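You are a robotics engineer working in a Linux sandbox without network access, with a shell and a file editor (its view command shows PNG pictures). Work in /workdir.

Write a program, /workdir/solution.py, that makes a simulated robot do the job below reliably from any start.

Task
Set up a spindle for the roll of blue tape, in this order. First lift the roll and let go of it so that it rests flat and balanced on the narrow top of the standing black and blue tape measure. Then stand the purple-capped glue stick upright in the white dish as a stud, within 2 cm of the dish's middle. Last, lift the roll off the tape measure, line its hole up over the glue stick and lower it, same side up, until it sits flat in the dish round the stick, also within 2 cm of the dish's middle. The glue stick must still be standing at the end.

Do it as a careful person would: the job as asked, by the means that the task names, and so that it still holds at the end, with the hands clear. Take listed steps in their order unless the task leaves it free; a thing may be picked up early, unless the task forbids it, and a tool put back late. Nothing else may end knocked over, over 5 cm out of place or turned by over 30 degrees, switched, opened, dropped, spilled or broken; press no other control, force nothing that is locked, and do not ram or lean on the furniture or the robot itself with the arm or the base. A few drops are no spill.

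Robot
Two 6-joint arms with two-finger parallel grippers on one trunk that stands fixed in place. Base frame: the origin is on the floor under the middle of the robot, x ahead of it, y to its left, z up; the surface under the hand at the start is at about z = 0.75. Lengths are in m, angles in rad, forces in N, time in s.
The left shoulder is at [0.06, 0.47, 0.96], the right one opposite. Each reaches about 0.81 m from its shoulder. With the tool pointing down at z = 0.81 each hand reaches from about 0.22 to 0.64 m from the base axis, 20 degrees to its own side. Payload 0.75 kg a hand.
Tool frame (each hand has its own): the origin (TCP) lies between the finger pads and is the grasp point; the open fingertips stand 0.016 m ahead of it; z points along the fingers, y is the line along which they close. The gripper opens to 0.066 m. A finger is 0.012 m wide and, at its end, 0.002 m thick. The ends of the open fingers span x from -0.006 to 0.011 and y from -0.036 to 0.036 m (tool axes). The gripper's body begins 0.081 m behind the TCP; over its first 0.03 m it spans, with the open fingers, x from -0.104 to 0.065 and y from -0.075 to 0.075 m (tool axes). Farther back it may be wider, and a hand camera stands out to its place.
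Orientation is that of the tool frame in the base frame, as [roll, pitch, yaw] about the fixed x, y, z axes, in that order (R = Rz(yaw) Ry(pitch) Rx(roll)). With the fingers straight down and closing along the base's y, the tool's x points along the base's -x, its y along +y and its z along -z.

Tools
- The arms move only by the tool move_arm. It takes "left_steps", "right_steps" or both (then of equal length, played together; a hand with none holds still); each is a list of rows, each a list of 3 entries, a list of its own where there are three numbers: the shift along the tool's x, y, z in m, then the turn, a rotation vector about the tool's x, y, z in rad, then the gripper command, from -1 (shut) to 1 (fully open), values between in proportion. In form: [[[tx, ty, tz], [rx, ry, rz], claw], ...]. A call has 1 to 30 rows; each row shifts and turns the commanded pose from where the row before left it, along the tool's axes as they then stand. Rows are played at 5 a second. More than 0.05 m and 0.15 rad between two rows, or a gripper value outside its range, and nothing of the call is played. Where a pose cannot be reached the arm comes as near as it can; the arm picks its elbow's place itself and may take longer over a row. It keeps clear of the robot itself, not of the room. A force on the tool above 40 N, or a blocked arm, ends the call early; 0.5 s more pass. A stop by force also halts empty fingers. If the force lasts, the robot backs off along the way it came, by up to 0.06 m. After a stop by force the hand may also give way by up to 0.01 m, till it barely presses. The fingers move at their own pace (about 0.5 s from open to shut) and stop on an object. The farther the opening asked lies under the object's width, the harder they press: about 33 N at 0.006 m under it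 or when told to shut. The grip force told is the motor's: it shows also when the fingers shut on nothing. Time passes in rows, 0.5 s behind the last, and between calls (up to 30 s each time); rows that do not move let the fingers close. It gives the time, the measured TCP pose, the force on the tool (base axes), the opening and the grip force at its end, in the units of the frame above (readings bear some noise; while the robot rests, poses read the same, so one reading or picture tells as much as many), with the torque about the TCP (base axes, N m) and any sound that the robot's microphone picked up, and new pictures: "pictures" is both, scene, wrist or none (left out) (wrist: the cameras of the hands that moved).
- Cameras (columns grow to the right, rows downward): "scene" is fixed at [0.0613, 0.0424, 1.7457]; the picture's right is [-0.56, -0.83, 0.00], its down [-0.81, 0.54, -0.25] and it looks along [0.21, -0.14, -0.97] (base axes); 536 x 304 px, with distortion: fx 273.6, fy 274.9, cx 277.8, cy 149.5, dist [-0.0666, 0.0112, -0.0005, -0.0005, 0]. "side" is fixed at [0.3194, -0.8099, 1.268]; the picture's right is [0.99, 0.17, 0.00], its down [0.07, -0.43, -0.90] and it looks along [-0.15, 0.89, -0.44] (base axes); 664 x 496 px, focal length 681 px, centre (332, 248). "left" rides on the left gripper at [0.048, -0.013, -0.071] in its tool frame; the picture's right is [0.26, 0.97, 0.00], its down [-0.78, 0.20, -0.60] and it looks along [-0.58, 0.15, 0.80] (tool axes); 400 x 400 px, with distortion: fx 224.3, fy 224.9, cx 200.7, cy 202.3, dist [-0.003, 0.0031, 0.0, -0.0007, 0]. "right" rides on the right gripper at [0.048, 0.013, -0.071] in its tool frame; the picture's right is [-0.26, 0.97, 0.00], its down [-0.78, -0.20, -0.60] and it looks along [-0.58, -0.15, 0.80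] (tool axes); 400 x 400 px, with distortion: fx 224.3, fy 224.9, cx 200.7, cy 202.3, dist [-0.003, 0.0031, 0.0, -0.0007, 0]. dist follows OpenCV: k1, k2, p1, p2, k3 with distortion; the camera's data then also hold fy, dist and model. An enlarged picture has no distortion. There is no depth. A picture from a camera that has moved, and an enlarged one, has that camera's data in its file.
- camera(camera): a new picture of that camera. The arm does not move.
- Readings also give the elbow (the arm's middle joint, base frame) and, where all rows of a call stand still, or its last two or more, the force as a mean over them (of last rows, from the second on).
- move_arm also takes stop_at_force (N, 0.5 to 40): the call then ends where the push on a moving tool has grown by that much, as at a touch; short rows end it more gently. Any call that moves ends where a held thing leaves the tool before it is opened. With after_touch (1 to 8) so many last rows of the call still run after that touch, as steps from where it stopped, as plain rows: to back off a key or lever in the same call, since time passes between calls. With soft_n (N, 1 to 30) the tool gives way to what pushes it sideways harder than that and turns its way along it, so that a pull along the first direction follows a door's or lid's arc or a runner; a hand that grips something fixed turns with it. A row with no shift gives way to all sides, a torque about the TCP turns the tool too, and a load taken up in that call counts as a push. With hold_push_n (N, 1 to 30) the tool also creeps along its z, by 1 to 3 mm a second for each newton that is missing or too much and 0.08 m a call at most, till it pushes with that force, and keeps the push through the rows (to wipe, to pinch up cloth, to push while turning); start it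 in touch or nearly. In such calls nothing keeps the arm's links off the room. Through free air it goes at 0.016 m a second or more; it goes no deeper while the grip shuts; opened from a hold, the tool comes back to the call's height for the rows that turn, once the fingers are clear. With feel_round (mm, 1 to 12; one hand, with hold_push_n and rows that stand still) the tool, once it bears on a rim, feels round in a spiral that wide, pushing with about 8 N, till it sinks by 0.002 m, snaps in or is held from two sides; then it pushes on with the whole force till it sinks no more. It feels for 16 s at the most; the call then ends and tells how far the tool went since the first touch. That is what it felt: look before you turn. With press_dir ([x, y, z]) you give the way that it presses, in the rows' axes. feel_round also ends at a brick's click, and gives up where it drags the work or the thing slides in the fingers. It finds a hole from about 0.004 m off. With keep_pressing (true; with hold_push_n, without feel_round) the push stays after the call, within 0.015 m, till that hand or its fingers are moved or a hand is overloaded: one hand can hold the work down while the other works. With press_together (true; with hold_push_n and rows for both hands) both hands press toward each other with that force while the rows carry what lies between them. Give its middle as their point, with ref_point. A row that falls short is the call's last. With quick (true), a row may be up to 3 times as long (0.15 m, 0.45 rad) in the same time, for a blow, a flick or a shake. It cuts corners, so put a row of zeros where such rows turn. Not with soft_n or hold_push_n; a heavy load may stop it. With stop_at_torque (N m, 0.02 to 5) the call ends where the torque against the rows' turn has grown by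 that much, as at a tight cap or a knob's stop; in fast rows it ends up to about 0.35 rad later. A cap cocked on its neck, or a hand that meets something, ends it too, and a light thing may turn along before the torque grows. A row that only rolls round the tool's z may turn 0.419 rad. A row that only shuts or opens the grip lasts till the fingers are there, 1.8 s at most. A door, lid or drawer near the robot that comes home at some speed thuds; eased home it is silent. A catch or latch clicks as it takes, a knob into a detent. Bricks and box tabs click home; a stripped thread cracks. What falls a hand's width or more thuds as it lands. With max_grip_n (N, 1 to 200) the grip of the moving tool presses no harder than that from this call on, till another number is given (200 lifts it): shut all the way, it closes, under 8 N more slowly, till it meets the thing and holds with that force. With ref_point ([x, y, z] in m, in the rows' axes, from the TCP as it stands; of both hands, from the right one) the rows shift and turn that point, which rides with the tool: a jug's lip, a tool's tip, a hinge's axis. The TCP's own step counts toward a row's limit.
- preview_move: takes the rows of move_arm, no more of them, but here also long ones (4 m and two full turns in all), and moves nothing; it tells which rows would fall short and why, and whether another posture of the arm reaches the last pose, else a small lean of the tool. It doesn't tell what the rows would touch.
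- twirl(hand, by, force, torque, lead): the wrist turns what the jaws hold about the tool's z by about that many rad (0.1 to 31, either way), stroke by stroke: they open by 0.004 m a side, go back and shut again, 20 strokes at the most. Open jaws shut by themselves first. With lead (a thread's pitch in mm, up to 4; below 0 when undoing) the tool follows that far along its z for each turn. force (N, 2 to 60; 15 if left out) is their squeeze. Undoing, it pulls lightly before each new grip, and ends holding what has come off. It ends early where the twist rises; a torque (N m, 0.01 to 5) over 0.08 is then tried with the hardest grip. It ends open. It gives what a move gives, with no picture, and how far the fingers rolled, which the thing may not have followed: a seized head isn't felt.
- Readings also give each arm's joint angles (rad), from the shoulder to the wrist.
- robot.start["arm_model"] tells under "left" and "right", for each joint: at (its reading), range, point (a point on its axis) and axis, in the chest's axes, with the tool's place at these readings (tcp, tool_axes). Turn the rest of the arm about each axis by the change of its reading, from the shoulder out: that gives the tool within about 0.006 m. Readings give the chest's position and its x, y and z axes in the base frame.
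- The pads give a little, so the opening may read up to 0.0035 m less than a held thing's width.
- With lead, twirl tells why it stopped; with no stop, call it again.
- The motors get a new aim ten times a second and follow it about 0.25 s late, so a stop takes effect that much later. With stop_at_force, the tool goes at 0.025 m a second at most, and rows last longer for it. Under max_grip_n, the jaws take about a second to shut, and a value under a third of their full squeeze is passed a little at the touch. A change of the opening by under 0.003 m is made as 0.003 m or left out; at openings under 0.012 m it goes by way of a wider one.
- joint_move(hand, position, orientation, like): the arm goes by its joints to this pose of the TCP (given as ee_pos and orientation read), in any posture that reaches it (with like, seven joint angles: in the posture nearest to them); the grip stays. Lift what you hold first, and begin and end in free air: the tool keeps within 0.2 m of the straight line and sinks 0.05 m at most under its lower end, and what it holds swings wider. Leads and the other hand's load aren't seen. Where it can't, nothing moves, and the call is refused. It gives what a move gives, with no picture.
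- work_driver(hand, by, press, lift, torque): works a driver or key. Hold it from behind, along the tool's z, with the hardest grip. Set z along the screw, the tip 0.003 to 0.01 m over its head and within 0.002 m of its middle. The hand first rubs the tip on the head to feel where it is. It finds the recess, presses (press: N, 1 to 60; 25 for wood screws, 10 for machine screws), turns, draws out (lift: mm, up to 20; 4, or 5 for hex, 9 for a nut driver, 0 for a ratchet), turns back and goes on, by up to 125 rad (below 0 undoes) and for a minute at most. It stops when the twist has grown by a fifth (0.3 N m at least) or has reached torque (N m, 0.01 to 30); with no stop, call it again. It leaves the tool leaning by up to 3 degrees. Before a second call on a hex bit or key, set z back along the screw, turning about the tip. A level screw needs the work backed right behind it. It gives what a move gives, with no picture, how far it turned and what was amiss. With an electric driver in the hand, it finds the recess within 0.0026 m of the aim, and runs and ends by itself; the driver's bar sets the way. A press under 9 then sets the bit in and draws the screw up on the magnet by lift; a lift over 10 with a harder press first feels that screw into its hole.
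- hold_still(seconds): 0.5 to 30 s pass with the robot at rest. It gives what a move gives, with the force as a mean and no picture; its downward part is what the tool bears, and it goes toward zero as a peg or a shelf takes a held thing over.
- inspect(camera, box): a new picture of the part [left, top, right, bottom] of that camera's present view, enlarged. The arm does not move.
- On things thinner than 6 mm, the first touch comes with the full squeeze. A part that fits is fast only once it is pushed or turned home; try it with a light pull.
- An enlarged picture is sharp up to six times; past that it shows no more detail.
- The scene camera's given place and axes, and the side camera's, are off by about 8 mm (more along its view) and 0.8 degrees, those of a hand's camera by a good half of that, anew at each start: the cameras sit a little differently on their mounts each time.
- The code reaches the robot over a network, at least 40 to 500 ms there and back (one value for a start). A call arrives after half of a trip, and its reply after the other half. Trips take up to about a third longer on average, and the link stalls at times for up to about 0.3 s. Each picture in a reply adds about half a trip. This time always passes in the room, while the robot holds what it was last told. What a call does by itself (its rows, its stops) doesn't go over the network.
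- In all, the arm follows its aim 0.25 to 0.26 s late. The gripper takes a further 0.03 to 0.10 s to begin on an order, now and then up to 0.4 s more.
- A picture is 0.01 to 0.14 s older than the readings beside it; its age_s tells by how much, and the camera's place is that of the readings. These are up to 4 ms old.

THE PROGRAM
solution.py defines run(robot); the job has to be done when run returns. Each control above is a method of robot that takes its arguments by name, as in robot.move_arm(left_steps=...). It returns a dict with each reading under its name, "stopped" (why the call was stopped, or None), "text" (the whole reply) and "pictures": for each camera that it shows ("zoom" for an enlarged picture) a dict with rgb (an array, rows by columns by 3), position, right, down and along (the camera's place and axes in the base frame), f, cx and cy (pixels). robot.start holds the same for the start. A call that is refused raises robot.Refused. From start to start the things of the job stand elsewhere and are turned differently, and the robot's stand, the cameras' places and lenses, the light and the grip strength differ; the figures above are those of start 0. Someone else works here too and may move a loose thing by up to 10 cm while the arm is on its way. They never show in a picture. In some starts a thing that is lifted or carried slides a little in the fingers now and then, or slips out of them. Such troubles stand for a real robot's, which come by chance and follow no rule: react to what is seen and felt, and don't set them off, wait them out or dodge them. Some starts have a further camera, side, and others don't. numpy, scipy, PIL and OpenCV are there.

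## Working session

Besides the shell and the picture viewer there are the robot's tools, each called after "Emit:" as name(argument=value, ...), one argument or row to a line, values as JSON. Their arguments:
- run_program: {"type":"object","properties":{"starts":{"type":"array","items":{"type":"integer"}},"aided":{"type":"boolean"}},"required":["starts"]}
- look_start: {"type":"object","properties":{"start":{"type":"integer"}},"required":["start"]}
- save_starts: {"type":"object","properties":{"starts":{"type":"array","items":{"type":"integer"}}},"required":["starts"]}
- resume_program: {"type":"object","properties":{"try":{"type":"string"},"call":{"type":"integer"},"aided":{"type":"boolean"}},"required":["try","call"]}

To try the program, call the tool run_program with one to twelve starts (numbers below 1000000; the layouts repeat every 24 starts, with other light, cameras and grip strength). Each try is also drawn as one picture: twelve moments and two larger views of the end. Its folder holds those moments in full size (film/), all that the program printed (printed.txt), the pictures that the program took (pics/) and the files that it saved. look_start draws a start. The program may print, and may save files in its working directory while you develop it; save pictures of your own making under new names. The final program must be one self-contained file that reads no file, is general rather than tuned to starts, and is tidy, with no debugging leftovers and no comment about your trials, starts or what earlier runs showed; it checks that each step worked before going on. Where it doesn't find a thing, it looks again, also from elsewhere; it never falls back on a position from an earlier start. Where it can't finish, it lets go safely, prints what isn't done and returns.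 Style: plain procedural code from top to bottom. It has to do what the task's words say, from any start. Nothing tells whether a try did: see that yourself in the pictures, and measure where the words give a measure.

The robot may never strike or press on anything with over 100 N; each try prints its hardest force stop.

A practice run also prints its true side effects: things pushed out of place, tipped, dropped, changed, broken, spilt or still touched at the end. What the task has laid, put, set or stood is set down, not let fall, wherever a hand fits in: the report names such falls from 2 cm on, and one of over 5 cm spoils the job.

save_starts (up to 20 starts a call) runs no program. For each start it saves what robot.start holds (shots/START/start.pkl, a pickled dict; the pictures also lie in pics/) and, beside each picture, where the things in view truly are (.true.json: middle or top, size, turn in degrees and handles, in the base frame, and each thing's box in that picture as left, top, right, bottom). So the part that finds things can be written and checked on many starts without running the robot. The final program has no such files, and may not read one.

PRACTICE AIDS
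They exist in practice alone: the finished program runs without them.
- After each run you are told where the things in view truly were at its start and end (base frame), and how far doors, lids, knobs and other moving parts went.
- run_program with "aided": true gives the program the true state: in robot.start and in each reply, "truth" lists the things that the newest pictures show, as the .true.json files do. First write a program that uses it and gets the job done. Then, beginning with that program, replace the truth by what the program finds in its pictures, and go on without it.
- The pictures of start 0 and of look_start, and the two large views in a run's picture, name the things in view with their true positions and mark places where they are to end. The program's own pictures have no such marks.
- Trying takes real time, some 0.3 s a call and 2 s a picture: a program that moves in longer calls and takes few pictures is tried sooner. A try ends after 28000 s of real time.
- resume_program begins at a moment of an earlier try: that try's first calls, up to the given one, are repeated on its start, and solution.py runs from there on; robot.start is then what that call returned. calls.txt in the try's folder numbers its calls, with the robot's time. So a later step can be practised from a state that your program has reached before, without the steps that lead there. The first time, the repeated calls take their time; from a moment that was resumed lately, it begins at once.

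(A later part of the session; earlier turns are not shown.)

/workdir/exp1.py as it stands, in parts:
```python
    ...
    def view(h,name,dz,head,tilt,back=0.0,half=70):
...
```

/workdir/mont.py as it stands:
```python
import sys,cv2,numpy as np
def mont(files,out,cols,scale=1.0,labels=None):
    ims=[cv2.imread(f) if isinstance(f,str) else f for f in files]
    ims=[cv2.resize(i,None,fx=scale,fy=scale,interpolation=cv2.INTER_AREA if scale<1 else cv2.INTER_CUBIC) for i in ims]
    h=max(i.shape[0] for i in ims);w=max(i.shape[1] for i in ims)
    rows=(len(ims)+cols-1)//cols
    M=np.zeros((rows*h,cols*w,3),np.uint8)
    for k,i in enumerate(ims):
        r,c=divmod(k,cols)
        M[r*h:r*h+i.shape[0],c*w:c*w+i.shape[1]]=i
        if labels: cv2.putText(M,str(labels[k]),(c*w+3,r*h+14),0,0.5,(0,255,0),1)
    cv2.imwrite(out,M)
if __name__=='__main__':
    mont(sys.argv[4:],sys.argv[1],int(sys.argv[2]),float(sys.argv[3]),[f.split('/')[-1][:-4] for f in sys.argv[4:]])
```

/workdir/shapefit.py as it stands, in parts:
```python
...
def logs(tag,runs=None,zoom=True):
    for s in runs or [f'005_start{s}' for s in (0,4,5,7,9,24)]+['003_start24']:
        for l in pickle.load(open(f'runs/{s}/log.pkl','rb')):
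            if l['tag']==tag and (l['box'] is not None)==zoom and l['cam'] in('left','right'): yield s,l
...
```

View /workdir/v/a.png

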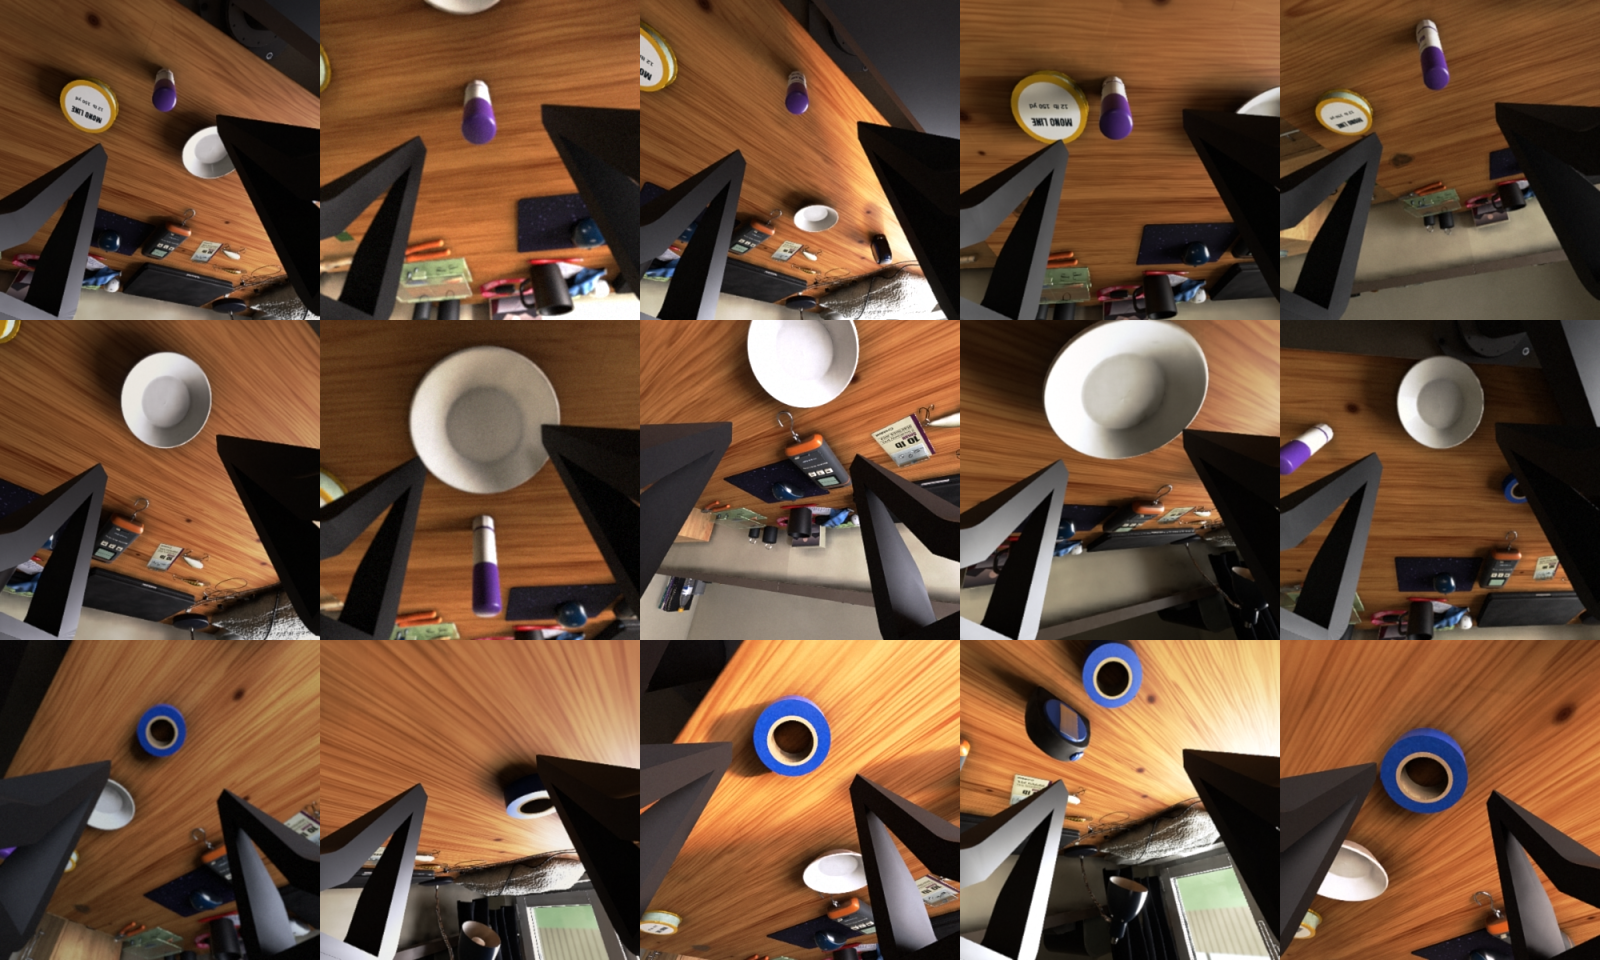

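```bash
cd /workdir && cat > t2.py <<'E'
from shapefit import *
import json
# colours at true places in the saved scene/side pictures
out={}
sh=[]
for s in range(40):
    st=pickle.load(open(f'shots/{s}/start.pkl','rb'))
    m=st['arm_model']; sh.append(np.r_[np.array(m['left']['point'][1]),np.array(m['right']['point'][1]),st['chest position']])
print(np.array(sh).min(0),np.array(sh).max(0))
def feat(c):
    c=c+8.;return np.stack([np.log(c[...,0]/c[...,2]),np.log(c[...,1]/np.sqrt(c[...,0]*c[...,2])),np.log(c[...,0]/c[...,1]),c.mean(-1)],-1)
def km(img,k=5):
    z=feat(img.reshape(-1,3).astype(np.float32));zz=(z*[1,3,0,.005]).astype(np.float32)
    _,lab,_=cv2.kmeans(zz,k,None,(3,20,.01),2,cv2.KMEANS_PP_CENTERS)
    r=[np.median(z[lab[:,0]==i],0) for i in range(k)]
    return sorted(r,key=lambda a:a[0])
for tag in ('glue stick','insulating tape','tape measure','trinket dish'):
    seen=set()
    for s,l in logs(tag):
        if (s,l['cam']) in seen: continue
        seen.add((s,l['cam']))
        img=cv2.GaussianBlur(l['pic']['rgb'],(0,0),1.5)[60:340:3,60:340:3]
        print(tag[:6],s[9:],l['cam'][0],' | '.join('%.2f %.2f %.2f %3d'%tuple(a) for a in km(img,4)))
E
python3 t2.py
```

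```text
[ 0.06    0.47    0.      0.06   -0.47    0.     -0.0002 -0.0002  0.9598] [ 0.06    0.47    0.      0.06   -0.47    0.      0.0003  0.0002  0.9603]
glue s 0 r -0.39 -0.64 0.46  48 | 0.32 -0.30 0.46  33 | 0.40 -0.02 0.20  56 | 0.96 0.05 0.42  64
glue s 4 r -0.25 -0.62 0.48  87 | 0.11 -0.34 0.40  63 | 0.22 -0.01 0.14 141 | 1.12 0.06 0.50  94
glue s 5 l -0.36 -0.71 0.52  87 | 0.01 0.00 0.00 207 | 0.98 0.05 0.44  78 | 1.34 0.36 0.30  95
glue s 5 r -0.28 -0.58 0.48  47 | 0.21 -0.05 0.16  33 | 0.98 0.05 0.44  79 | 1.16 0.00 0.57 110
glue s 7 r -0.32 -0.61 0.47  60 | 0.14 0.02 0.04 133 | 1.01 0.08 0.42  81 | 1.75 0.57 0.31  79
glue s 9 r -0.31 -0.62 0.46  86 | 0.25 -0.31 0.47  59 | 0.31 -0.01 0.17 133 | 1.06 0.05 0.47 105
glue s 24 r -0.29 -0.60 0.46  64 | 0.34 -0.31 0.49  48 | 0.40 0.00 0.18  86 | 1.05 0.08 0.45  82
glue s 24 r -0.13 -0.55 0.49  44 | 0.11 0.01 0.04 181 | 1.06 0.08 0.45  75 | 1.56 0.49 0.33 111
insula 0 l -1.76 -0.01 -0.88  61 | -0.70 -0.24 -0.09  75 | 0.36 -0.02 0.20  65 | 0.86 0.04 0.39  77
insula 0 r -0.56 -0.17 -0.09  15 | 0.86 -0.03 0.46  18 | 0.97 0.04 0.45  93 | 0.97 0.04 0.45  44
insula 4 l -1.19 -0.08 -0.52  39 | -0.53 -0.17 -0.08  41 | 0.46 -0.00 0.19  18 | 1.07 0.09 0.44  49
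insula 4 r 1.05 0.08 0.45  76 | 1.09 0.06 0.48  64 | 1.10 0.08 0.47  62 | 1.14 0.05 0.52  58
insula 5 l -1.59 -0.03 -0.76 110 | -0.26 -0.22 0.06 135 | 1.06 0.03 0.51 156 | 1.10 0.01 0.57  32
insula 7 l -1.50 -0.02 -0.72  95 | -0.41 -0.21 0.00 115 | 0.91 0.05 0.41 115 | 1.01 0.04 0.47  24
insula 7 r -0.88 -0.14 -0.29 106 | -0.00 -0.15 0.11 118 | 0.64 -0.04 0.37  15 | 0.85 0.02 0.42 130
insula 9 l -1.37 -0.04 -0.64  57 | -0.45 -0.17 -0.05  56 | 0.44 0.04 0.17  73 | 1.04 0.08 0.45  46
insula 24 l -1.41 -0.05 -0.65  78 | -0.46 -0.24 0.02 101 | 0.55 0.02 0.25 138 | 1.08 0.02 0.52  98
insula 24 r -1.35 -0.05 -0.63  84 | -0.05 -0.17 0.13  93 | 0.99 0.04 0.45 111 | 1.05 0.05 0.48  30
insula 24 l -1.46 -0.04 -0.69  70 | -0.68 -0.24 -0.09  86 | 0.55 0.01 0.26 110 | 1.10 0.02 0.52  91
tape m 0 l -0.88 -0.14 -0.31 109 | -0.03 -0.03 0.02  59 | 0.87 0.03 0.40 123 | 0.89 0.03 0.41  42
tape m 4 l -0.99 -0.12 -0.37  60 | -0.38 -0.11 -0.07  51 | 0.09 0.00 0.04  29 | 1.04 0.10 0.42  45
tape m 4 r -0.59 -0.14 -0.15  45 | 0.18 -0.01 0.10  36 | 0.91 0.05 0.42  86 | 1.05 0.03 0.49 119
tape m 5 l -0.63 -0.17 -0.18 112 | 0.18 -0.06 0.15  82 | 1.01 0.02 0.49 151 | 1.05 0.01 0.52  61
tape m 7 l -0.76 -0.12 -0.27  87 | -0.01 0.00 0.00 171 | 0.10 0.00 0.05  70 | 1.08 0.05 0.48 116
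tape m 9 l -0.94 -0.13 -0.34  70 | 0.10 0.00 0.04  34 | 0.65 -0.02 0.36  15 | 1.06 0.07 0.46  41
tape m 24 l -0.58 -0.14 -0.18 132 | 0.24 -0.04 0.16  72 | 1.09 0.08 0.48 147 | 1.20 0.04 0.56  60
tape m 24 l -0.60 -0.13 -0.19 157 | 0.24 -0.04 0.16  76 | 1.09 0.08 0.47 154 | 1.19 0.04 0.55  68
trinke 0 r 0.00 -0.02 0.01 227 | 0.06 -0.02 0.05 137 | 0.13 -0.01 0.06  65 | 0.91 0.02 0.44  61
trinke 4 r 0.07 0.00 0.03 233 | 0.23 0.02 0.10 124 | 0.28 0.02 0.12 158 | 1.08 0.06 0.47  69
trinke 5 l -0.00 -0.02 0.02 256 | 0.05 -0.03 0.05 169 | 0.13 -0.02 0.08  89 | 0.98 0.02 0.47  65
trinke 7 r 0.00 0.00 0.00 260 | 0.12 0.02 0.04 149 | 0.20 0.02 0.07  70 | 0.94 0.05 0.42  79
trinke 9 l -0.01 0.01 -0.01 228 | 0.16 0.03 0.05 126 | 0.38 0.06 0.14  35 | 1.04 0.08 0.44  51
trinke 9 r 0.03 0.00 0.01 245 | 0.14 0.02 0.05 156 | 0.21 0.03 0.07 100 | 1.07 0.08 0.46  42
trinke 24 r 0.00 0.00 0.00 255 | 0.17 0.01 0.08 155 | 0.20 0.02 0.07  91 | 1.05 0.06 0.46  68
trinke 24 r -0.02 0.00 -0.02 251 | 0.17 0.01 0.07 165 | 0.20 0.02 0.08  96 | 1.06 0.06 0.47  72
```

```bash
mkdir -p /workdir/src && cd /workdir && cat > src/a_see.py <<'E'
"""Set up a spindle: the roll onto the tape measure, the glue stick into the dish, the roll over the stick.

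Things are found by colour and measured by fitting their known outlines to the pictures. The hand cameras
also measure the bend (how far the true hand lies from its readings) and how a thing sits in the fingers.
Poses are 4 x 4 matrices. A belief is (bend, pose of a thing, covariance of the two).
"""
import cv2
import numpy as np
from scipy.ndimage import gaussian_filter1d
from scipy.spatial.distance import cdist
from scipy.spatial.transform import Rotation

ROLL, MEASURE, STICK, DISH = 'roll', 'tape measure', 'glue stick', 'dish'
TABLE = 0.75
HALF_HEIGHT = {ROLL: 0.0095, MEASURE: 0.033, STICK: 0.0485, DISH: 0.012}
SHOULDER = {'left': np.array([0.06, 0.47, 0.96]), 'right': np.array([0.06, -0.47, 0.96])}
UP = np.array([0.0, 0.0, 1.0])
EYE = np.eye(4)
inv, norm = np.linalg.inv, np.linalg.norm


# ---------------------------------------------------------------- geometry

def frame(position=(0, 0, 0), turn=(0, 0, 0)):
    pose = np.eye(4)
    pose[:3, :3] = Rotation.from_rotvec(turn).as_matrix()
    pose[:3, 3] = position
    return pose


def nudged(pose, change):
    """The pose shifted by change[:3] and turned by change[3:] about its own origin."""
    result = frame(turn=change[3:]) @ pose
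    result[:3, 3] = pose[:3, 3] + change[:3]
    return result


def raised(pose, height):
    return frame(height * UP) @ pose


def carried(pose, points):
    return points @ pose[..., :3, :3].swapaxes(-1, -2) + pose[..., None, :3, 3]


def tilt(pose):
    return np.degrees(np.arccos(np.clip(pose[2, 2], -1, 1)))


def apart(a, b):
    return norm(a[:2, 3] - b[:2, 3])


def grid(*axes):
    return np.stack(np.meshgrid(*axes, indexing='ij'), -1).reshape(-1, len(axes))


# ---------------------------------------------------------------- shapes
# A shape lists convex parts from back to front: (corner points, colour, sign, side). The sign is -1 where the
# colour lies outside the part's outline. A part with a side shows only from that direction.

def lathe(*rings, corners=48):
    """A round body from (radius, height) pairs in mm."""
    angle = np.arange(corners) * 2 * np.pi / corners
    return np.concatenate([np.c_[r * np.cos(angle), r * np.sin(angle), np.full(corners, z)] for r, z in rings]) / 1000


def measure_shape():
    """The tape measure: an arched case, a blue disc on each side and a blue slider on its +x shoulder."""
    angle = np.arange(0, 201, 8)
    radius = np.interp(angle, range(0, 201, 20), [35.5, 34.4, 35, 33.9, 32.6, 31.4, 31.2, 32.7, 33, 32.8, 35.7])
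    arch = np.c_[radius * np.cos(np.radians(angle)) - 1.7, radius * np.sin(np.radians(angle))]
    profile = np.r_[arch, [(-35.1, -28.7), (-33.3, -33), (32.7, -33), (35.9, -25.7)]]
    case = np.concatenate([np.insert(profile, 1, y, axis=1) for y in (-15.3, 15.3)]) / 1000
    shape = [(case, 'black', 1, None)]
    for side in (-1, 1):
        disc = carried(frame((-0.0019, 0, 0), (-side * np.pi / 2, 0, 0)), lathe((26.7, 15.3), (26.1, 18.4)))
        shape.append((disc, 'blue', 1, np.array([0, side, 0])))
    shoulder = frame((0.0214, 0, 0.0263), (0, 0.68, 0))
    slider = carried(shoulder, lathe((9.8, 0), (9.3, 2.6)) * (1, 0.85, 1))
    return shape + [(slider, 'blue', 1, shoulder[:3, 2])]


def finger(side, gap, length):
    """The last `length` of a finger, in the tool frame."""
    tip = np.array([(6, 0, 16), (-4, 0, 16), (6, 1.6, 16), (-4, 1.6, 16)]) / 1000
    taper = np.array([(8.8, 2.9, -30), (-10.4, 2.9, -30), (5.7, 13.9, -30), (-10.4, 13.9, -30)]) / 30
    return (np.r_[tip, tip + taper * length] + (0, gap / 2, 0)) * (1, side, 1)


CAP = ((8.9, 48.5), (11.4, 47), (12.4, 45.2), (12.5, 42), (12.4, 10.2))
SHAPES = {
    ROLL: [(lathe((31, -9.5), (31, 9.5)), 'blue', 1, None), (lathe((20.4, 9.5)), 'blue', -1, None)],
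    MEASURE: measure_shape(),
    STICK: [(lathe(*CAP, (12.45, -48.5)), 'plain', 1, None), (lathe(*CAP), 'purple', 1, None)],
    DISH: [(lathe((54.2, 12), (55, 10.7), (53.8, 9.1), (41.8, -5), (35, -12)), 'white', 1, None)],
}


# ---------------------------------------------------------------- pictures

def project(view, points):
    return view['f'] * points[..., :2] / np.maximum(points[..., 2:], 0.005) + (view['cx'] - 0.5, view['cy'] - 0.5)


def sample(image, pixels):
    pixels = pixels.astype(np.float32)
    return cv2.remap(image, pixels[..., 0], pixels[..., 1], cv2.INTER_LINEAR)


def warmth(rgb):
    """High on the wooden table, about zero on white and black, negative on blue and purple."""
    return np.log((rgb[..., 0] + 8) / (rgb[..., 2] + 8))


def colour_map(rgb, colour):
    """How well each pixel has the named colour, from 0 to 1."""
    def ramp(value, none, full):
        return np.clip((value - none) / (full - none), 0, 1)
    red, green, blue = np.log(rgb + 8).transpose(2, 0, 1)
    if colour == 'blue':
        return ramp(blue - red, 0, 0.5) * ramp(green - red, -0.15, 0.1)
    if colour == 'purple':
        return ramp(np.minimum(red, blue) - green, 0.05, 0.3)
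    plain = ramp(red - blue, 0.8, 0.35)
    if colour == 'white':
        return plain * ramp(rgb.mean(2), 35, 90)
    return plain * ramp(rgb.mean(2), 220, 120) if colour == 'black' else plain


def camera_pose(picture):
    axes = np.column_stack([picture['right'], picture['down'], picture['along']])
    return frame(picture['position'], Rotation.from_matrix(axes).as_rotvec())


def to_camera(view, bend):
    return inv(view['base'] @ bend @ view['mount'])


def silhouette(view, points):
    mask = np.zeros(view['rgb'].shape[:2], np.uint8)
    hull = cv2.convexHull(np.round(project(view, points)).astype(np.int32))
    return cv2.fillConvexPoly(mask, hull, 1)


def cover(view, name, seen):
    """Mark what a thing hides; `seen` is its pose before the camera."""
    mask = silhouette(view, carried(seen, SHAPES[name][0][0]))
    if name == ROLL:
        rims = [silhouette(view, carried(seen, lathe((17, z)))) for z in (-9.5, 9.5)]
        mask &= 1 - (rims[0] & rims[1])
    view['free'] = view['free'] & (1 - cv2.dilate(mask, np.ones((9, 9), np.uint8)))


# ---------------------------------------------------------------- fitting outlines

def outline(view, seen, points, count):
    """Evenly spread points on a convex part's outline, with their outward normals in the picture."""
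    pixels = project(view, carried(seen, points))
    hull = cv2.convexHull(pixels.astype(np.float32), returnPoints=False)[:, 0]
    hull = np.r_[hull, hull[0]]
    sides = np.diff(pixels[hull], axis=0)
    length = norm(sides, axis=1)
    way = np.r_[0, np.cumsum(length)]
    spots = (np.arange(count) + 0.5) / count * way[-1]
    i = np.searchsorted(way, spots) - 1
    share = ((spots - way[i]) / length[i])[:, None]
    return points[hull[i]] * (1 - share) + points[hull[i + 1]] * share, sides[i, ::-1] * (1, -1) / length[i, None]


def nearest_edges(view, pixels, normals, reach, sign):
    """How far along each normal the clearest step from cool to warm lies; nan where there is none."""
    steps = np.arange(-reach - 3, reach + 3.01, 0.5)
    lines = pixels[:, None] + normals[:, None] * steps[:, None]
    colours = sample(view['rgb'], lines)
    slope = 2 * norm(gaussian_filter1d(colours, 2, axis=1, order=1), axis=2)
    warming = 2 * sign * gaussian_filter1d(warmth(colours), 2.5, axis=1, order=1)
    score = (slope * (warming + 0.01) * sample(view['free'], lines))[:, 6:-6]
    rows = np.arange(len(pixels))
    near = score.argmax(1)[:, None] + np.arange(3, 10)
    best = near[rows, slope[rows[:, None], near].argmax(1)]
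    before, peak, after = (slope[rows, best + i] for i in (-1, 0, 1))
    offset = steps[best] + 0.25 * np.clip((before - after) / np.minimum(before - 2 * peak + after, -1e-6), -2, 2)
    return np.where((score.max(1) > 0.04) & (peak >= np.maximum(before, after)), offset, np.nan)


def match_outlines(view, shape, seen, reach):
    """The visible outline points of a shape, their normals, and the pixels of the edges found for them."""
    free, matches = view['free'], []
    for points, _, sign, side in reversed(shape):
        if side is None or side @ inv(seen)[:3, 3] > 0.25 * norm(seen[:3, 3]):
            spots, normals = outline(view, seen, points, 90)
            pixels = project(view, carried(seen, spots))
            edges = pixels + normals * nearest_edges(view, pixels, normals, reach, sign)[:, None]
            matches.append(np.c_[spots, normals, edges][sample(free, pixels[None])[0] > 0])
        free = free & (1 - cv2.dilate(silhouette(view, carried(seen, points)), np.ones((5, 5), np.uint8)))
    return np.split(np.concatenate(matches), [3, 5], axis=1)


def fit(view, shape, belief, reach):
    """Update a belief from the edges within `reach` of the outline. Also gives the share of it that fits."""
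    bend, pose, covariance = belief

    def seen(change):
        return to_camera(view, nudged(bend, change[:6])) @ nudged(pose, change[6:])

    def misses(change):
        return ((project(view, carried(seen(change), spots)) - edges) * normals).sum(1)

    change, prior = np.zeros(12), inv(covariance)
    mm = 0.001 * view['f'] / max(seen(change)[2, 3], 0.05)
    for width in np.maximum(1000 * mm * reach * np.array([1, 0.8, 0.5, 0.3, 0.2, 0.1]), 3):
        spots, normals, edges = match_outlines(view, shape, seen(change), width)
        visible, found = len(spots), ~np.isnan(edges[:, 0])
        if found.sum() < 12:
            return belief, 0.0
        spots, normals, edges = spots[found], normals[found], edges[found]
        for _ in range(3):
            miss = misses(change)
            slopes = np.column_stack([(misses(change + step) - miss) / 1e-6 for step in 1e-6 * np.eye(12)])
            weight = 1 / (1 + (4 * miss / width) ** 2) / (1.0 * mm + 1) ** 2
            information = slopes.T @ (slopes * weight[:, None]) + prior
            change = change - np.linalg.solve(information, slopes.T @ (weight * miss) + prior @ change)
    share = (abs(misses(change)) < 0.4 * mm + 0.5).sum() / max(visible, 45)
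    return (nudged(bend, change[:6]), nudged(pose, change[6:]), inv(information)), share


def likeness(view, shape, seen):
    """For many poses before the camera: how well the parts' colours end at their outlines."""
    angle = np.arange(12) * np.pi / 6
    ways = np.c_[np.cos(angle), np.sin(angle)]
    margin = (0.003 * view['f'] / np.maximum(seen[:, 2, 3], 0.05) + 0.7)[:, None, None] * ways
    total = np.zeros(len(seen))
    for points, colour, sign, side in shape:
        if side is None or side[2] > 0:
            image = colour_map(view['rgb'], colour)
            pixels = project(view, carried(seen, points[::3]))
            rim = np.take_along_axis(pixels, (pixels @ ways.T).argmax(1)[..., None], 1)
            contrast = sample(image, rim - margin) - sample(image, rim + margin)
            total += sign * (contrast * sample(view['free'], rim)).mean(1)
    return total


def resting_poses(name):
    """The ways in which a thing stands on the table, at x = y = 0."""
    turns = np.arange(0, 2 * np.pi, 0.3) if name == MEASURE else [0]
    return np.array([frame((TABLE + HALF_HEIGHT[name]) * UP, turn * UP) for turn in turns])


def candidates(view, bend, name, rests, spots):
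    """The three likeliest poses of a thing in a picture, over the given places on the table."""
    points, colour = SHAPES[name][-1][:2]
    world = to_camera(view, bend)
    size = norm(points.std(0)) * view['f'] / abs(world[2] @ (*spots.mean(0), TABLE, 1))
    hint = cv2.GaussianBlur(colour_map(view['rgb'], colour) * view['free'], (0, 0), 0.7 * size)
    poses, scores = [], []
    for rest in rests:
        trial = np.repeat(rest[None], len(spots), 0)
        trial[:, :2, 3] = spots
        trial = trial[sample(hint, project(view, carried(world @ trial, points.mean(0)[None])))[:, 0] > 0.08]
        if len(trial):
            poses.extend(trial)
            scores.extend(likeness(view, SHAPES[name], world @ trial))
    best = []
    for i in np.argsort(scores)[::-1]:
        if len(best) == 3 or scores[i] < 0.15 * len(SHAPES[name][:2]):
            break
        if all(apart(poses[i], pose) > 0.02 for pose in best):
            best.append(poses[i])
    return best
E
cat > t3.py <<'E'
import sys,pickle,json,time
exec(open('src/a_see.py').read())
from mont import mont
TN={ROLL:'insulating tape',MEASURE:'tape measure',STICK:'glue stick',DISH:'trinket dish'}
spots=grid(np.arange(.16,.62,.005),np.arange(-.62,.62,.005))
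for s in range(int(sys.argv[1]),int(sys.argv[2])):
    st=pickle.load(open(f'shots/{s}/start.pkl','rb'));p=st['pictures']['scene']
    K=np.array([[p['f'],0,p['cx']-.5],[0,p['fy'],p['cy']-.5],[0,0,1]]);K2=K.copy();K2[1,1]=p['f']
    rgb=cv2.undistort(p['rgb'],K,np.array(p['dist']),None,K2).astype(np.float32)
    v=dict(rgb=rgb,f=p['f'],cx=p['cx'],cy=p['cy'],base=camera_pose(p),mount=EYE,free=np.ones(rgb.shape[:2],np.uint8))
    T={t['name']:t for t in json.load(open(f'shots/{s}/pics/000_scene.true.json'))['things']}
    line=f'{s:2} ';t0=time.time()
    for n in TN:
        c=candidates(v,EYE,n,resting_poses(n),spots)
        t=T.get(TN[n])
        d=[norm(q[:2,3]-t['centre'][:2])*1000 for q in c] if t else []
        sc=[likeness(v,SHAPES[n],(to_camera(v,EYE)@q)[None])[0] for q in c]
        line+=f"{n[:4]} "+(' '.join(f'{a:3.0f}({b:.2f})' for a,b in zip(d,sc)) if t else 'hidden').ljust(30)+'| '
    print(line,round(time.time()-t0,1))
E
python3 t3.py 0 40
```

```text
 0 roll  11(1.74)                     | tape 214(1.58)  17(1.42) 245(1.11) | glue  13(1.69) 316(0.59) 321(0.37) | dish  10(0.77) 701(0.44) 278(0.38) |  0.6
 1 roll   5(1.97)                     | tape  12(1.41) 254(1.36)  46(1.36) | glue   4(1.93)  19(0.34)  24(0.33) | dish   4(0.87) 326(0.37) 267(0.35) |  0.3
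 2 roll   9(1.89)  58(0.31)           | tape 291(1.51) 311(1.05) 296(1.00) | glue   7(1.70)  13(0.32)           | dish   8(0.96) 327(0.37) 813(0.33) |  0.3
 3 roll  12(1.96)                     | tape  19(1.25) 177(1.25)  50(1.18) | glue  17(1.91)  22(0.45) 362(0.36) | dish  16(0.98) 476(0.29) 633(0.27) |  0.2
 4 roll   6(1.13)  50(0.36)  50(0.30) | tape   6(1.45) 162(1.25)  18(1.24) | glue   1(1.92)  20(0.40)           | dish   1(0.97) 221(0.29) 202(0.25) |  0.3
 5 roll   5(1.94)  52(0.30)           | tape   8(1.30)  21(1.18)  49(1.15) | glue   7(1.99) 553(0.33)           | dish   5(0.98) 518(0.31) 441(0.30) |  0.3
 6 roll  16(1.65) 139(0.33)           | tape  15(1.54) 161(1.33)  30(1.20) | glue  18(1.93)   9(0.32)           | dish  16(0.99) 533(0.30)  57(0.26) |  0.2
 7 roll   2(1.87)  51(0.35)           | tape  77(1.30)  33(1.18)  28(1.02) | glue   9(1.84)  28(0.47)  29(0.44) | dish   9(0.94) 223(0.39) 254(0.39) |  0.3
 8 roll  14(1.25)                     | tape 163(1.37)  16(1.26)  54(1.16) | glue  14(1.86)  34(0.44)  18(0.30) | dish  21(0.96) 165(0.31) 160(0.27) |  0.3
 9 roll   9(2.00) 170(0.51) 192(0.40) | tape   6(1.62) 174(1.37)  36(1.17) | glue   7(1.84)  20(0.48) 388(0.48) | dish   8(1.00) 529(0.40) 617(0.37) |  0.5
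10 roll   5(0.79)                     | tape   6(1.42) 170(1.26)  42(1.20) | glue   5(1.77)  22(0.42)  25(0.41) | dish   6(1.00) 229(0.28) 586(0.26) |  0.2
11 roll   9(1.87)                     | tape 112(1.48)  11(1.41) 130(1.12) | glue   8(1.85)  19(0.42)  32(0.39) | dish   9(0.91) 859(0.35) 828(0.31) |  0.2
12 roll  10(2.00)                     | tape  11(1.58) 306(1.31)  26(1.27) | glue   7(1.89)  28(0.33)  14(0.31) | dish  11(1.00) 250(0.25) 292(0.24) |  0.2
13 roll  13(1.93) 247(0.42)  58(0.31) | tape   8(1.61) 250(1.42)  46(1.13) | glue  15(1.70)   5(0.39)  35(0.34) | dish   9(0.82) 343(0.43) 175(0.31) |  0.4
14 roll  13(1.52) 163(0.41) 109(0.37) | tape 136(1.39)  13(1.27)  49(1.11) | glue   9(1.57)  35(0.41)  13(0.31) | dish   9(0.95)  29(0.31) 830(0.30) |  0.6
15 roll  13(1.89)                     | tape   9(1.36) 127(1.36)  31(1.24) | glue  16(1.78)                     | dish  14(0.98) 825(0.30)  15(0.24) |  0.4
16 roll  11(1.94)  95(0.30)           | tape  15(1.67) 121(1.30)  29(1.23) | glue  12(1.69) 171(0.58) 184(0.45) | dish  13(0.95) 123(0.37) 258(0.34) |  0.3
17 roll   8(1.79)                     | tape  17(1.31) 160(1.20)  15(1.17) | glue   8(1.97) 306(0.52)  27(0.47) | dish   9(0.96) 325(0.35) 354(0.28) |  0.2
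18 roll   1(1.99)                     | tape   9(1.25)  43(1.24) 162(1.18) | glue   9(1.97)  29(0.47)           | dish   6(0.96) 344(0.27) 332(0.26) |  0.3
19 roll   3(1.88)  54(0.31)           | tape   2(1.49) 364(1.44)  30(1.23) | glue   6(1.79) 335(0.46)  17(0.45) | dish   6(0.99) 845(0.34) 205(0.28) |  0.3
20 roll  12(1.98)  63(0.31)           | tape  16(1.63) 130(1.19)  45(1.11) | glue  12(1.97) 311(0.60)  13(0.47) | dish  13(0.96) 413(0.26) 474(0.25) |  0.4
21 roll   7(1.93)                     | tape   7(1.42) 183(1.24)  27(1.21) | glue  14(1.98)  32(0.45)  15(0.41) | dish  11(1.00) 291(0.36) 308(0.34) |  0.2
22 roll  18(1.99)  39(0.30)           | tape  16(1.34)  93(1.22) 112(1.02) | glue  19(1.82) 403(0.69) 261(0.62) | dish  17(0.97) 901(0.43) 563(0.41) |  0.4
23 roll  13(1.86)                     | tape 139(1.29)  16(1.19) 126(1.06) | glue  12(1.95)  17(0.56)  33(0.51) | dish  10(1.00) 680(0.29) 299(0.29) |  0.2
24 roll  16(1.96)  49(0.31)           | tape 219(1.39)  16(1.25)  57(1.22) | glue  15(1.97) 336(0.63) 362(0.47) | dish  16(1.00) 202(0.31) 217(0.30) |  0.2
25 roll   6(1.76)                     | tape   9(1.35)  22(1.30) 262(1.23) | glue   4(1.90)  22(0.42) 199(0.35) | dish   4(0.97) 728(0.37) 657(0.34) |  0.2
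26 roll  13(2.00)                     | tape 291(1.29)  10(1.20)  30(1.07) | glue  13(1.91)  17(0.42) 405(0.35) | dish  12(0.98) 318(0.39) 340(0.31) |  0.2
27 roll  15(1.83)  53(0.35)  47(0.34) | tape 175(1.57)  26(1.44)   8(1.26) | glue  13(1.93)  34(0.61)  11(0.39) | dish  13(0.97) 242(0.38) 287(0.34) |  0.2
28 roll  25(1.52)                     | tape 197(1.55)  22(1.47)  36(1.19) | glue  26(1.80) 298(0.76) 181(0.69) | dish  28(0.99) 479(0.39) 922(0.37) |  0.3
29 roll  14(1.91)  37(0.30)           | tape   7(1.36) 233(1.26)  13(1.17) | glue  18(1.66)  31(0.35)           | dish  13(0.87) 367(0.47) 386(0.43) |  0.2
30 roll  12(1.96)  54(0.32)           | tape   8(1.57) 147(1.37)  46(1.14) | glue  16(1.99)  14(0.35)  34(0.33) | dish  13(0.93) 447(0.25) 423(0.25) |  0.2
31 roll  16(1.72)  45(0.37)  37(0.31) | tape  69(1.23)  91(1.07)  47(1.04) | glue   8(1.95)                     | dish  12(0.95) 798(0.29) 268(0.29) |  0.3
32 roll   2(1.94)  45(0.37)  43(0.33) | tape 153(1.47)  14(1.34)  30(1.17) | glue   3(1.85) 342(0.45)           | dish  23(0.47)   7(0.37)  22(0.29) |  0.2
33 roll   3(1.99)                     | tape  13(1.39) 163(1.28)  11(1.10) | glue   6(1.81) 357(0.72)  26(0.38) | dish   3(0.93) 354(0.26) 166(0.25) |  0.2
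34 roll   5(1.72)                     | tape  16(1.41) 158(1.40)  11(1.24) | glue  17(1.90) 286(0.61)  14(0.57) | dish  11(0.98) 919(0.36) 818(0.34) |  0.3
35 roll  24(1.73)                     | tape  24(1.49) 123(1.33)  53(1.14) | glue  28(1.93)  32(0.34)           | dish  29(0.90) 796(0.29)  25(0.26) |  0.2
36 roll   9(1.99)  41(0.32)           | tape   7(1.60) 316(1.33)  25(1.28) | glue  11(1.97)  36(0.46)  11(0.46) | dish  12(0.99) 274(0.33) 175(0.26) |  0.2
37 roll  13(1.88)  58(0.33)  46(0.30) | tape  10(1.52) 253(1.43)  52(1.21) | glue  10(1.83)                     | dish   8(0.96) 706(0.35) 238(0.27) |  0.2
38 roll  11(1.34)                     | tape  18(1.48)   3(1.26) 127(1.15) | glue  15(1.18)                     | dish  11(0.64) 603(0.42) 643(0.28) |  0.2
39 roll   7(1.91)                     | tape 132(1.27) 152(1.05) 153(1.03) | glue  12(1.86) 361(0.32)           | dish   6(0.85) 512(0.34) 634(0.33) |  0.2
```

```bash
cd /workdir && python3 - <<'E'
s=open('src/a_see.py').read()
s=s.replace("return plain * ramp(rgb.mean(2), 220, 120) if colour == 'black' else plain","return plain * ramp(rgb.mean(2), 220, 120) * ramp(blue - red, 0.7, 0.2) if colour == 'black' else plain")
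s=s.replace("""        if side is None or side[2] > 0:
            image = colour_map(view['rgb'], colour)
            pixels = project(view, carried(seen, points[::3]))
            rim = np.take_along_axis(pixels, (pixels @ ways.T).argmax(1)[..., None], 1)
            contrast = sample(image, rim - margin) - sample(image, rim + margin)
            total += sign * (contrast * sample(view['free'], rim)).mean(1)
""","""        if side is None or side[2] > 0:
            image = colour_map(view['rgb'], colour)
            pixels = project(view, carried(seen, points[::3]))
            rim = np.take_along_axis(pixels, (pixels @ ways.T).argmax(1)[..., None], 1)
            contrast = sample(image, rim - margin) - sample(image, rim + margin)
            total += sign * (contrast * sample(view['free'], rim)).mean(1)
""")
open('src/a_see.py','w').write(s)
E
python3 t3.py 0 40 | cut -d'|' -f2 | paste - -
```

```text
 tape  17(1.42) 214(1.35) 245(1.08) 	 tape  12(1.41)  46(1.34) 254(1.26) 
 tape 296(1.35) 293(1.08) 276(1.06) 	 tape  26(1.24) 186(1.20)  50(1.18) 
 tape   7(1.43) 156(1.21)  25(1.17) 	 tape   8(1.30)  21(1.15)  49(1.09) 
 tape  15(1.54) 161(1.23)  30(1.18) 	 tape  77(1.17)  33(1.07)  28(1.01) 
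 tape 167(1.27)  16(1.26)  54(1.16) 	 tape   6(1.62) 170(1.24) 189(1.14) 
 tape   6(1.36) 170(1.21)  42(1.20) 	 tape  11(1.41) 112(1.40)  99(1.10) 
 tape  11(1.58) 306(1.38)  26(1.24) 	 tape   8(1.60) 250(1.41)  43(1.11) 
 tape 136(1.30)  13(1.27)  49(1.13) 	 tape   9(1.35) 127(1.35)  31(1.23) 
 tape  15(1.67) 117(1.22)  29(1.21) 	 tape  17(1.31)  15(1.17) 151(1.17) 
 tape   9(1.20)  43(1.17)  12(1.15) 	 tape   5(1.43) 366(1.31)  30(1.23) 
 tape  16(1.63)  57(1.07)  61(1.02) 	 tape   7(1.40) 182(1.21)  27(1.21) 
 tape  16(1.34)  94(1.09) 113(1.05) 	 tape  14(1.16) 136(1.07) 150(1.00) 
 tape 219(1.29)  16(1.25)  57(1.22) 	 tape   9(1.35)  22(1.30)  31(1.16) 
 tape 291(1.25)  10(1.20)  30(1.07) 	 tape  26(1.44) 175(1.37)   8(1.26) 
 tape  22(1.46) 197(1.44)  36(1.19) 	 tape   7(1.36) 233(1.17)  13(1.17) 
 tape   8(1.57) 147(1.33)  46(1.14) 	 tape  74(1.15)  91(0.99)  47(0.99) 
 tape 153(1.39)  14(1.33)  30(1.17) 	 tape  13(1.39) 163(1.24)  11(1.10) 
 tape  16(1.41)  11(1.24) 164(1.20) 	 tape  24(1.48) 121(1.18)  53(1.17) 
 tape   7(1.60)  25(1.27) 316(1.23) 	 tape  10(1.51) 253(1.39)  52(1.21) 
 tape  18(1.48)   3(1.13)  43(1.09) 	 tape 132(1.19) 117(1.11) 152(1.00) 
```

```bash
cd /workdir && python3 - <<'E'
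s=open('src/a_see.py').read()
s=s.replace("""    total = np.zeros(len(seen))
""","""    total = np.ones(len(seen))
""")
s=s.replace("""            total += sign * (contrast * sample(view['free'], rim)).mean(1)
""","""            total *= np.maximum(sign * (contrast * sample(view['free'], rim)).mean(1), 0)
""")
s=s.replace("scores[i] < 0.15 * len(SHAPES[name][:2])","scores[i] < 0.03")
s=s.replace("(case, 'black', 1, None)","(case, 'dark', 1, None)")
s=s.replace("return plain * ramp(rgb.mean(2), 220, 120) * ramp(blue - red, 0.7, 0.2) if colour == 'black' else plain","return plain * ramp(rgb.mean(2), 220, 120) if colour == 'dark' else plain")
open('src/a_see.py','w').write(s)
s=open('t3.py').read()
s=s.replace("        line+=","        if n==ROLL: cover(v,n,to_camera(v,EYE)@c[0])\n        line+=")
open('t3.py','w').write(s)
E
python3 t3.py 0 40 | cut -d'|' -f2 | paste - -
```

```text
 tape  17(0.50)   4(0.18)  42(0.15) 	 tape  12(0.43)  46(0.38)  24(0.27) 
 tape  26(0.16) 188(0.08) 791(0.06) 	 tape  12(0.36)  52(0.21)  50(0.19) 
 tape   7(0.49)  25(0.23)  33(0.21) 	 tape   8(0.37)  21(0.23)  49(0.23) 
 tape  15(0.57)  11(0.25)  30(0.22) 	 tape  12(0.13)  24(0.10)  30(0.07) 
 tape  23(0.34)  15(0.29)  54(0.21) 	 tape   6(0.63)  36(0.21)  30(0.18) 
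 tape   6(0.46)  42(0.24)  44(0.20) 	 tape  11(0.48)  46(0.22)  20(0.19) 
 tape  11(0.59)  26(0.37)  36(0.31) 	 tape   8(0.64)  28(0.28)  26(0.19) 
 tape  13(0.35)  49(0.21)  21(0.19) 	 tape   9(0.42)  31(0.29)  41(0.15) 
 tape  15(0.69)  29(0.35)  48(0.29) 	 tape  17(0.38)  15(0.20)  37(0.17) 
 tape   2(0.32)  27(0.27)  43(0.26) 	 tape   2(0.55)  30(0.27)  37(0.19) 
 tape  16(0.66)  45(0.26)  62(0.15) 	 tape   7(0.45)  16(0.29)  27(0.27) 
 tape  16(0.41)  37(0.23) 379(0.14) 	 tape   9(0.32)  29(0.20)  49(0.14) 
 tape  16(0.29)  57(0.25)  26(0.23) 	 tape   1(0.39)  22(0.31)  20(0.24) 
 tape  11(0.30)  26(0.21)  26(0.19) 	 tape  26(0.47)   8(0.39)  25(0.19) 
 tape  18(0.50)  41(0.22)  40(0.21) 	 tape   7(0.38)  19(0.24)  35(0.21) 
 tape   8(0.58)  46(0.18)  30(0.16) 	 tape  11(0.20)  31(0.10)  32(0.08) 
 tape  14(0.36)  30(0.20)   9(0.15) 	 tape  13(0.45)  40(0.19)  12(0.18) 
 tape  16(0.43)  11(0.33)  43(0.20) 	 tape  24(0.52)  49(0.18)  22(0.16) 
 tape   7(0.60)  25(0.35)  48(0.23) 	 tape  10(0.55)  52(0.27)  34(0.20) 
 tape  18(0.52)   3(0.34)  43(0.18) 	 tape   2(0.08)  18(0.06)  22(0.05) 
```

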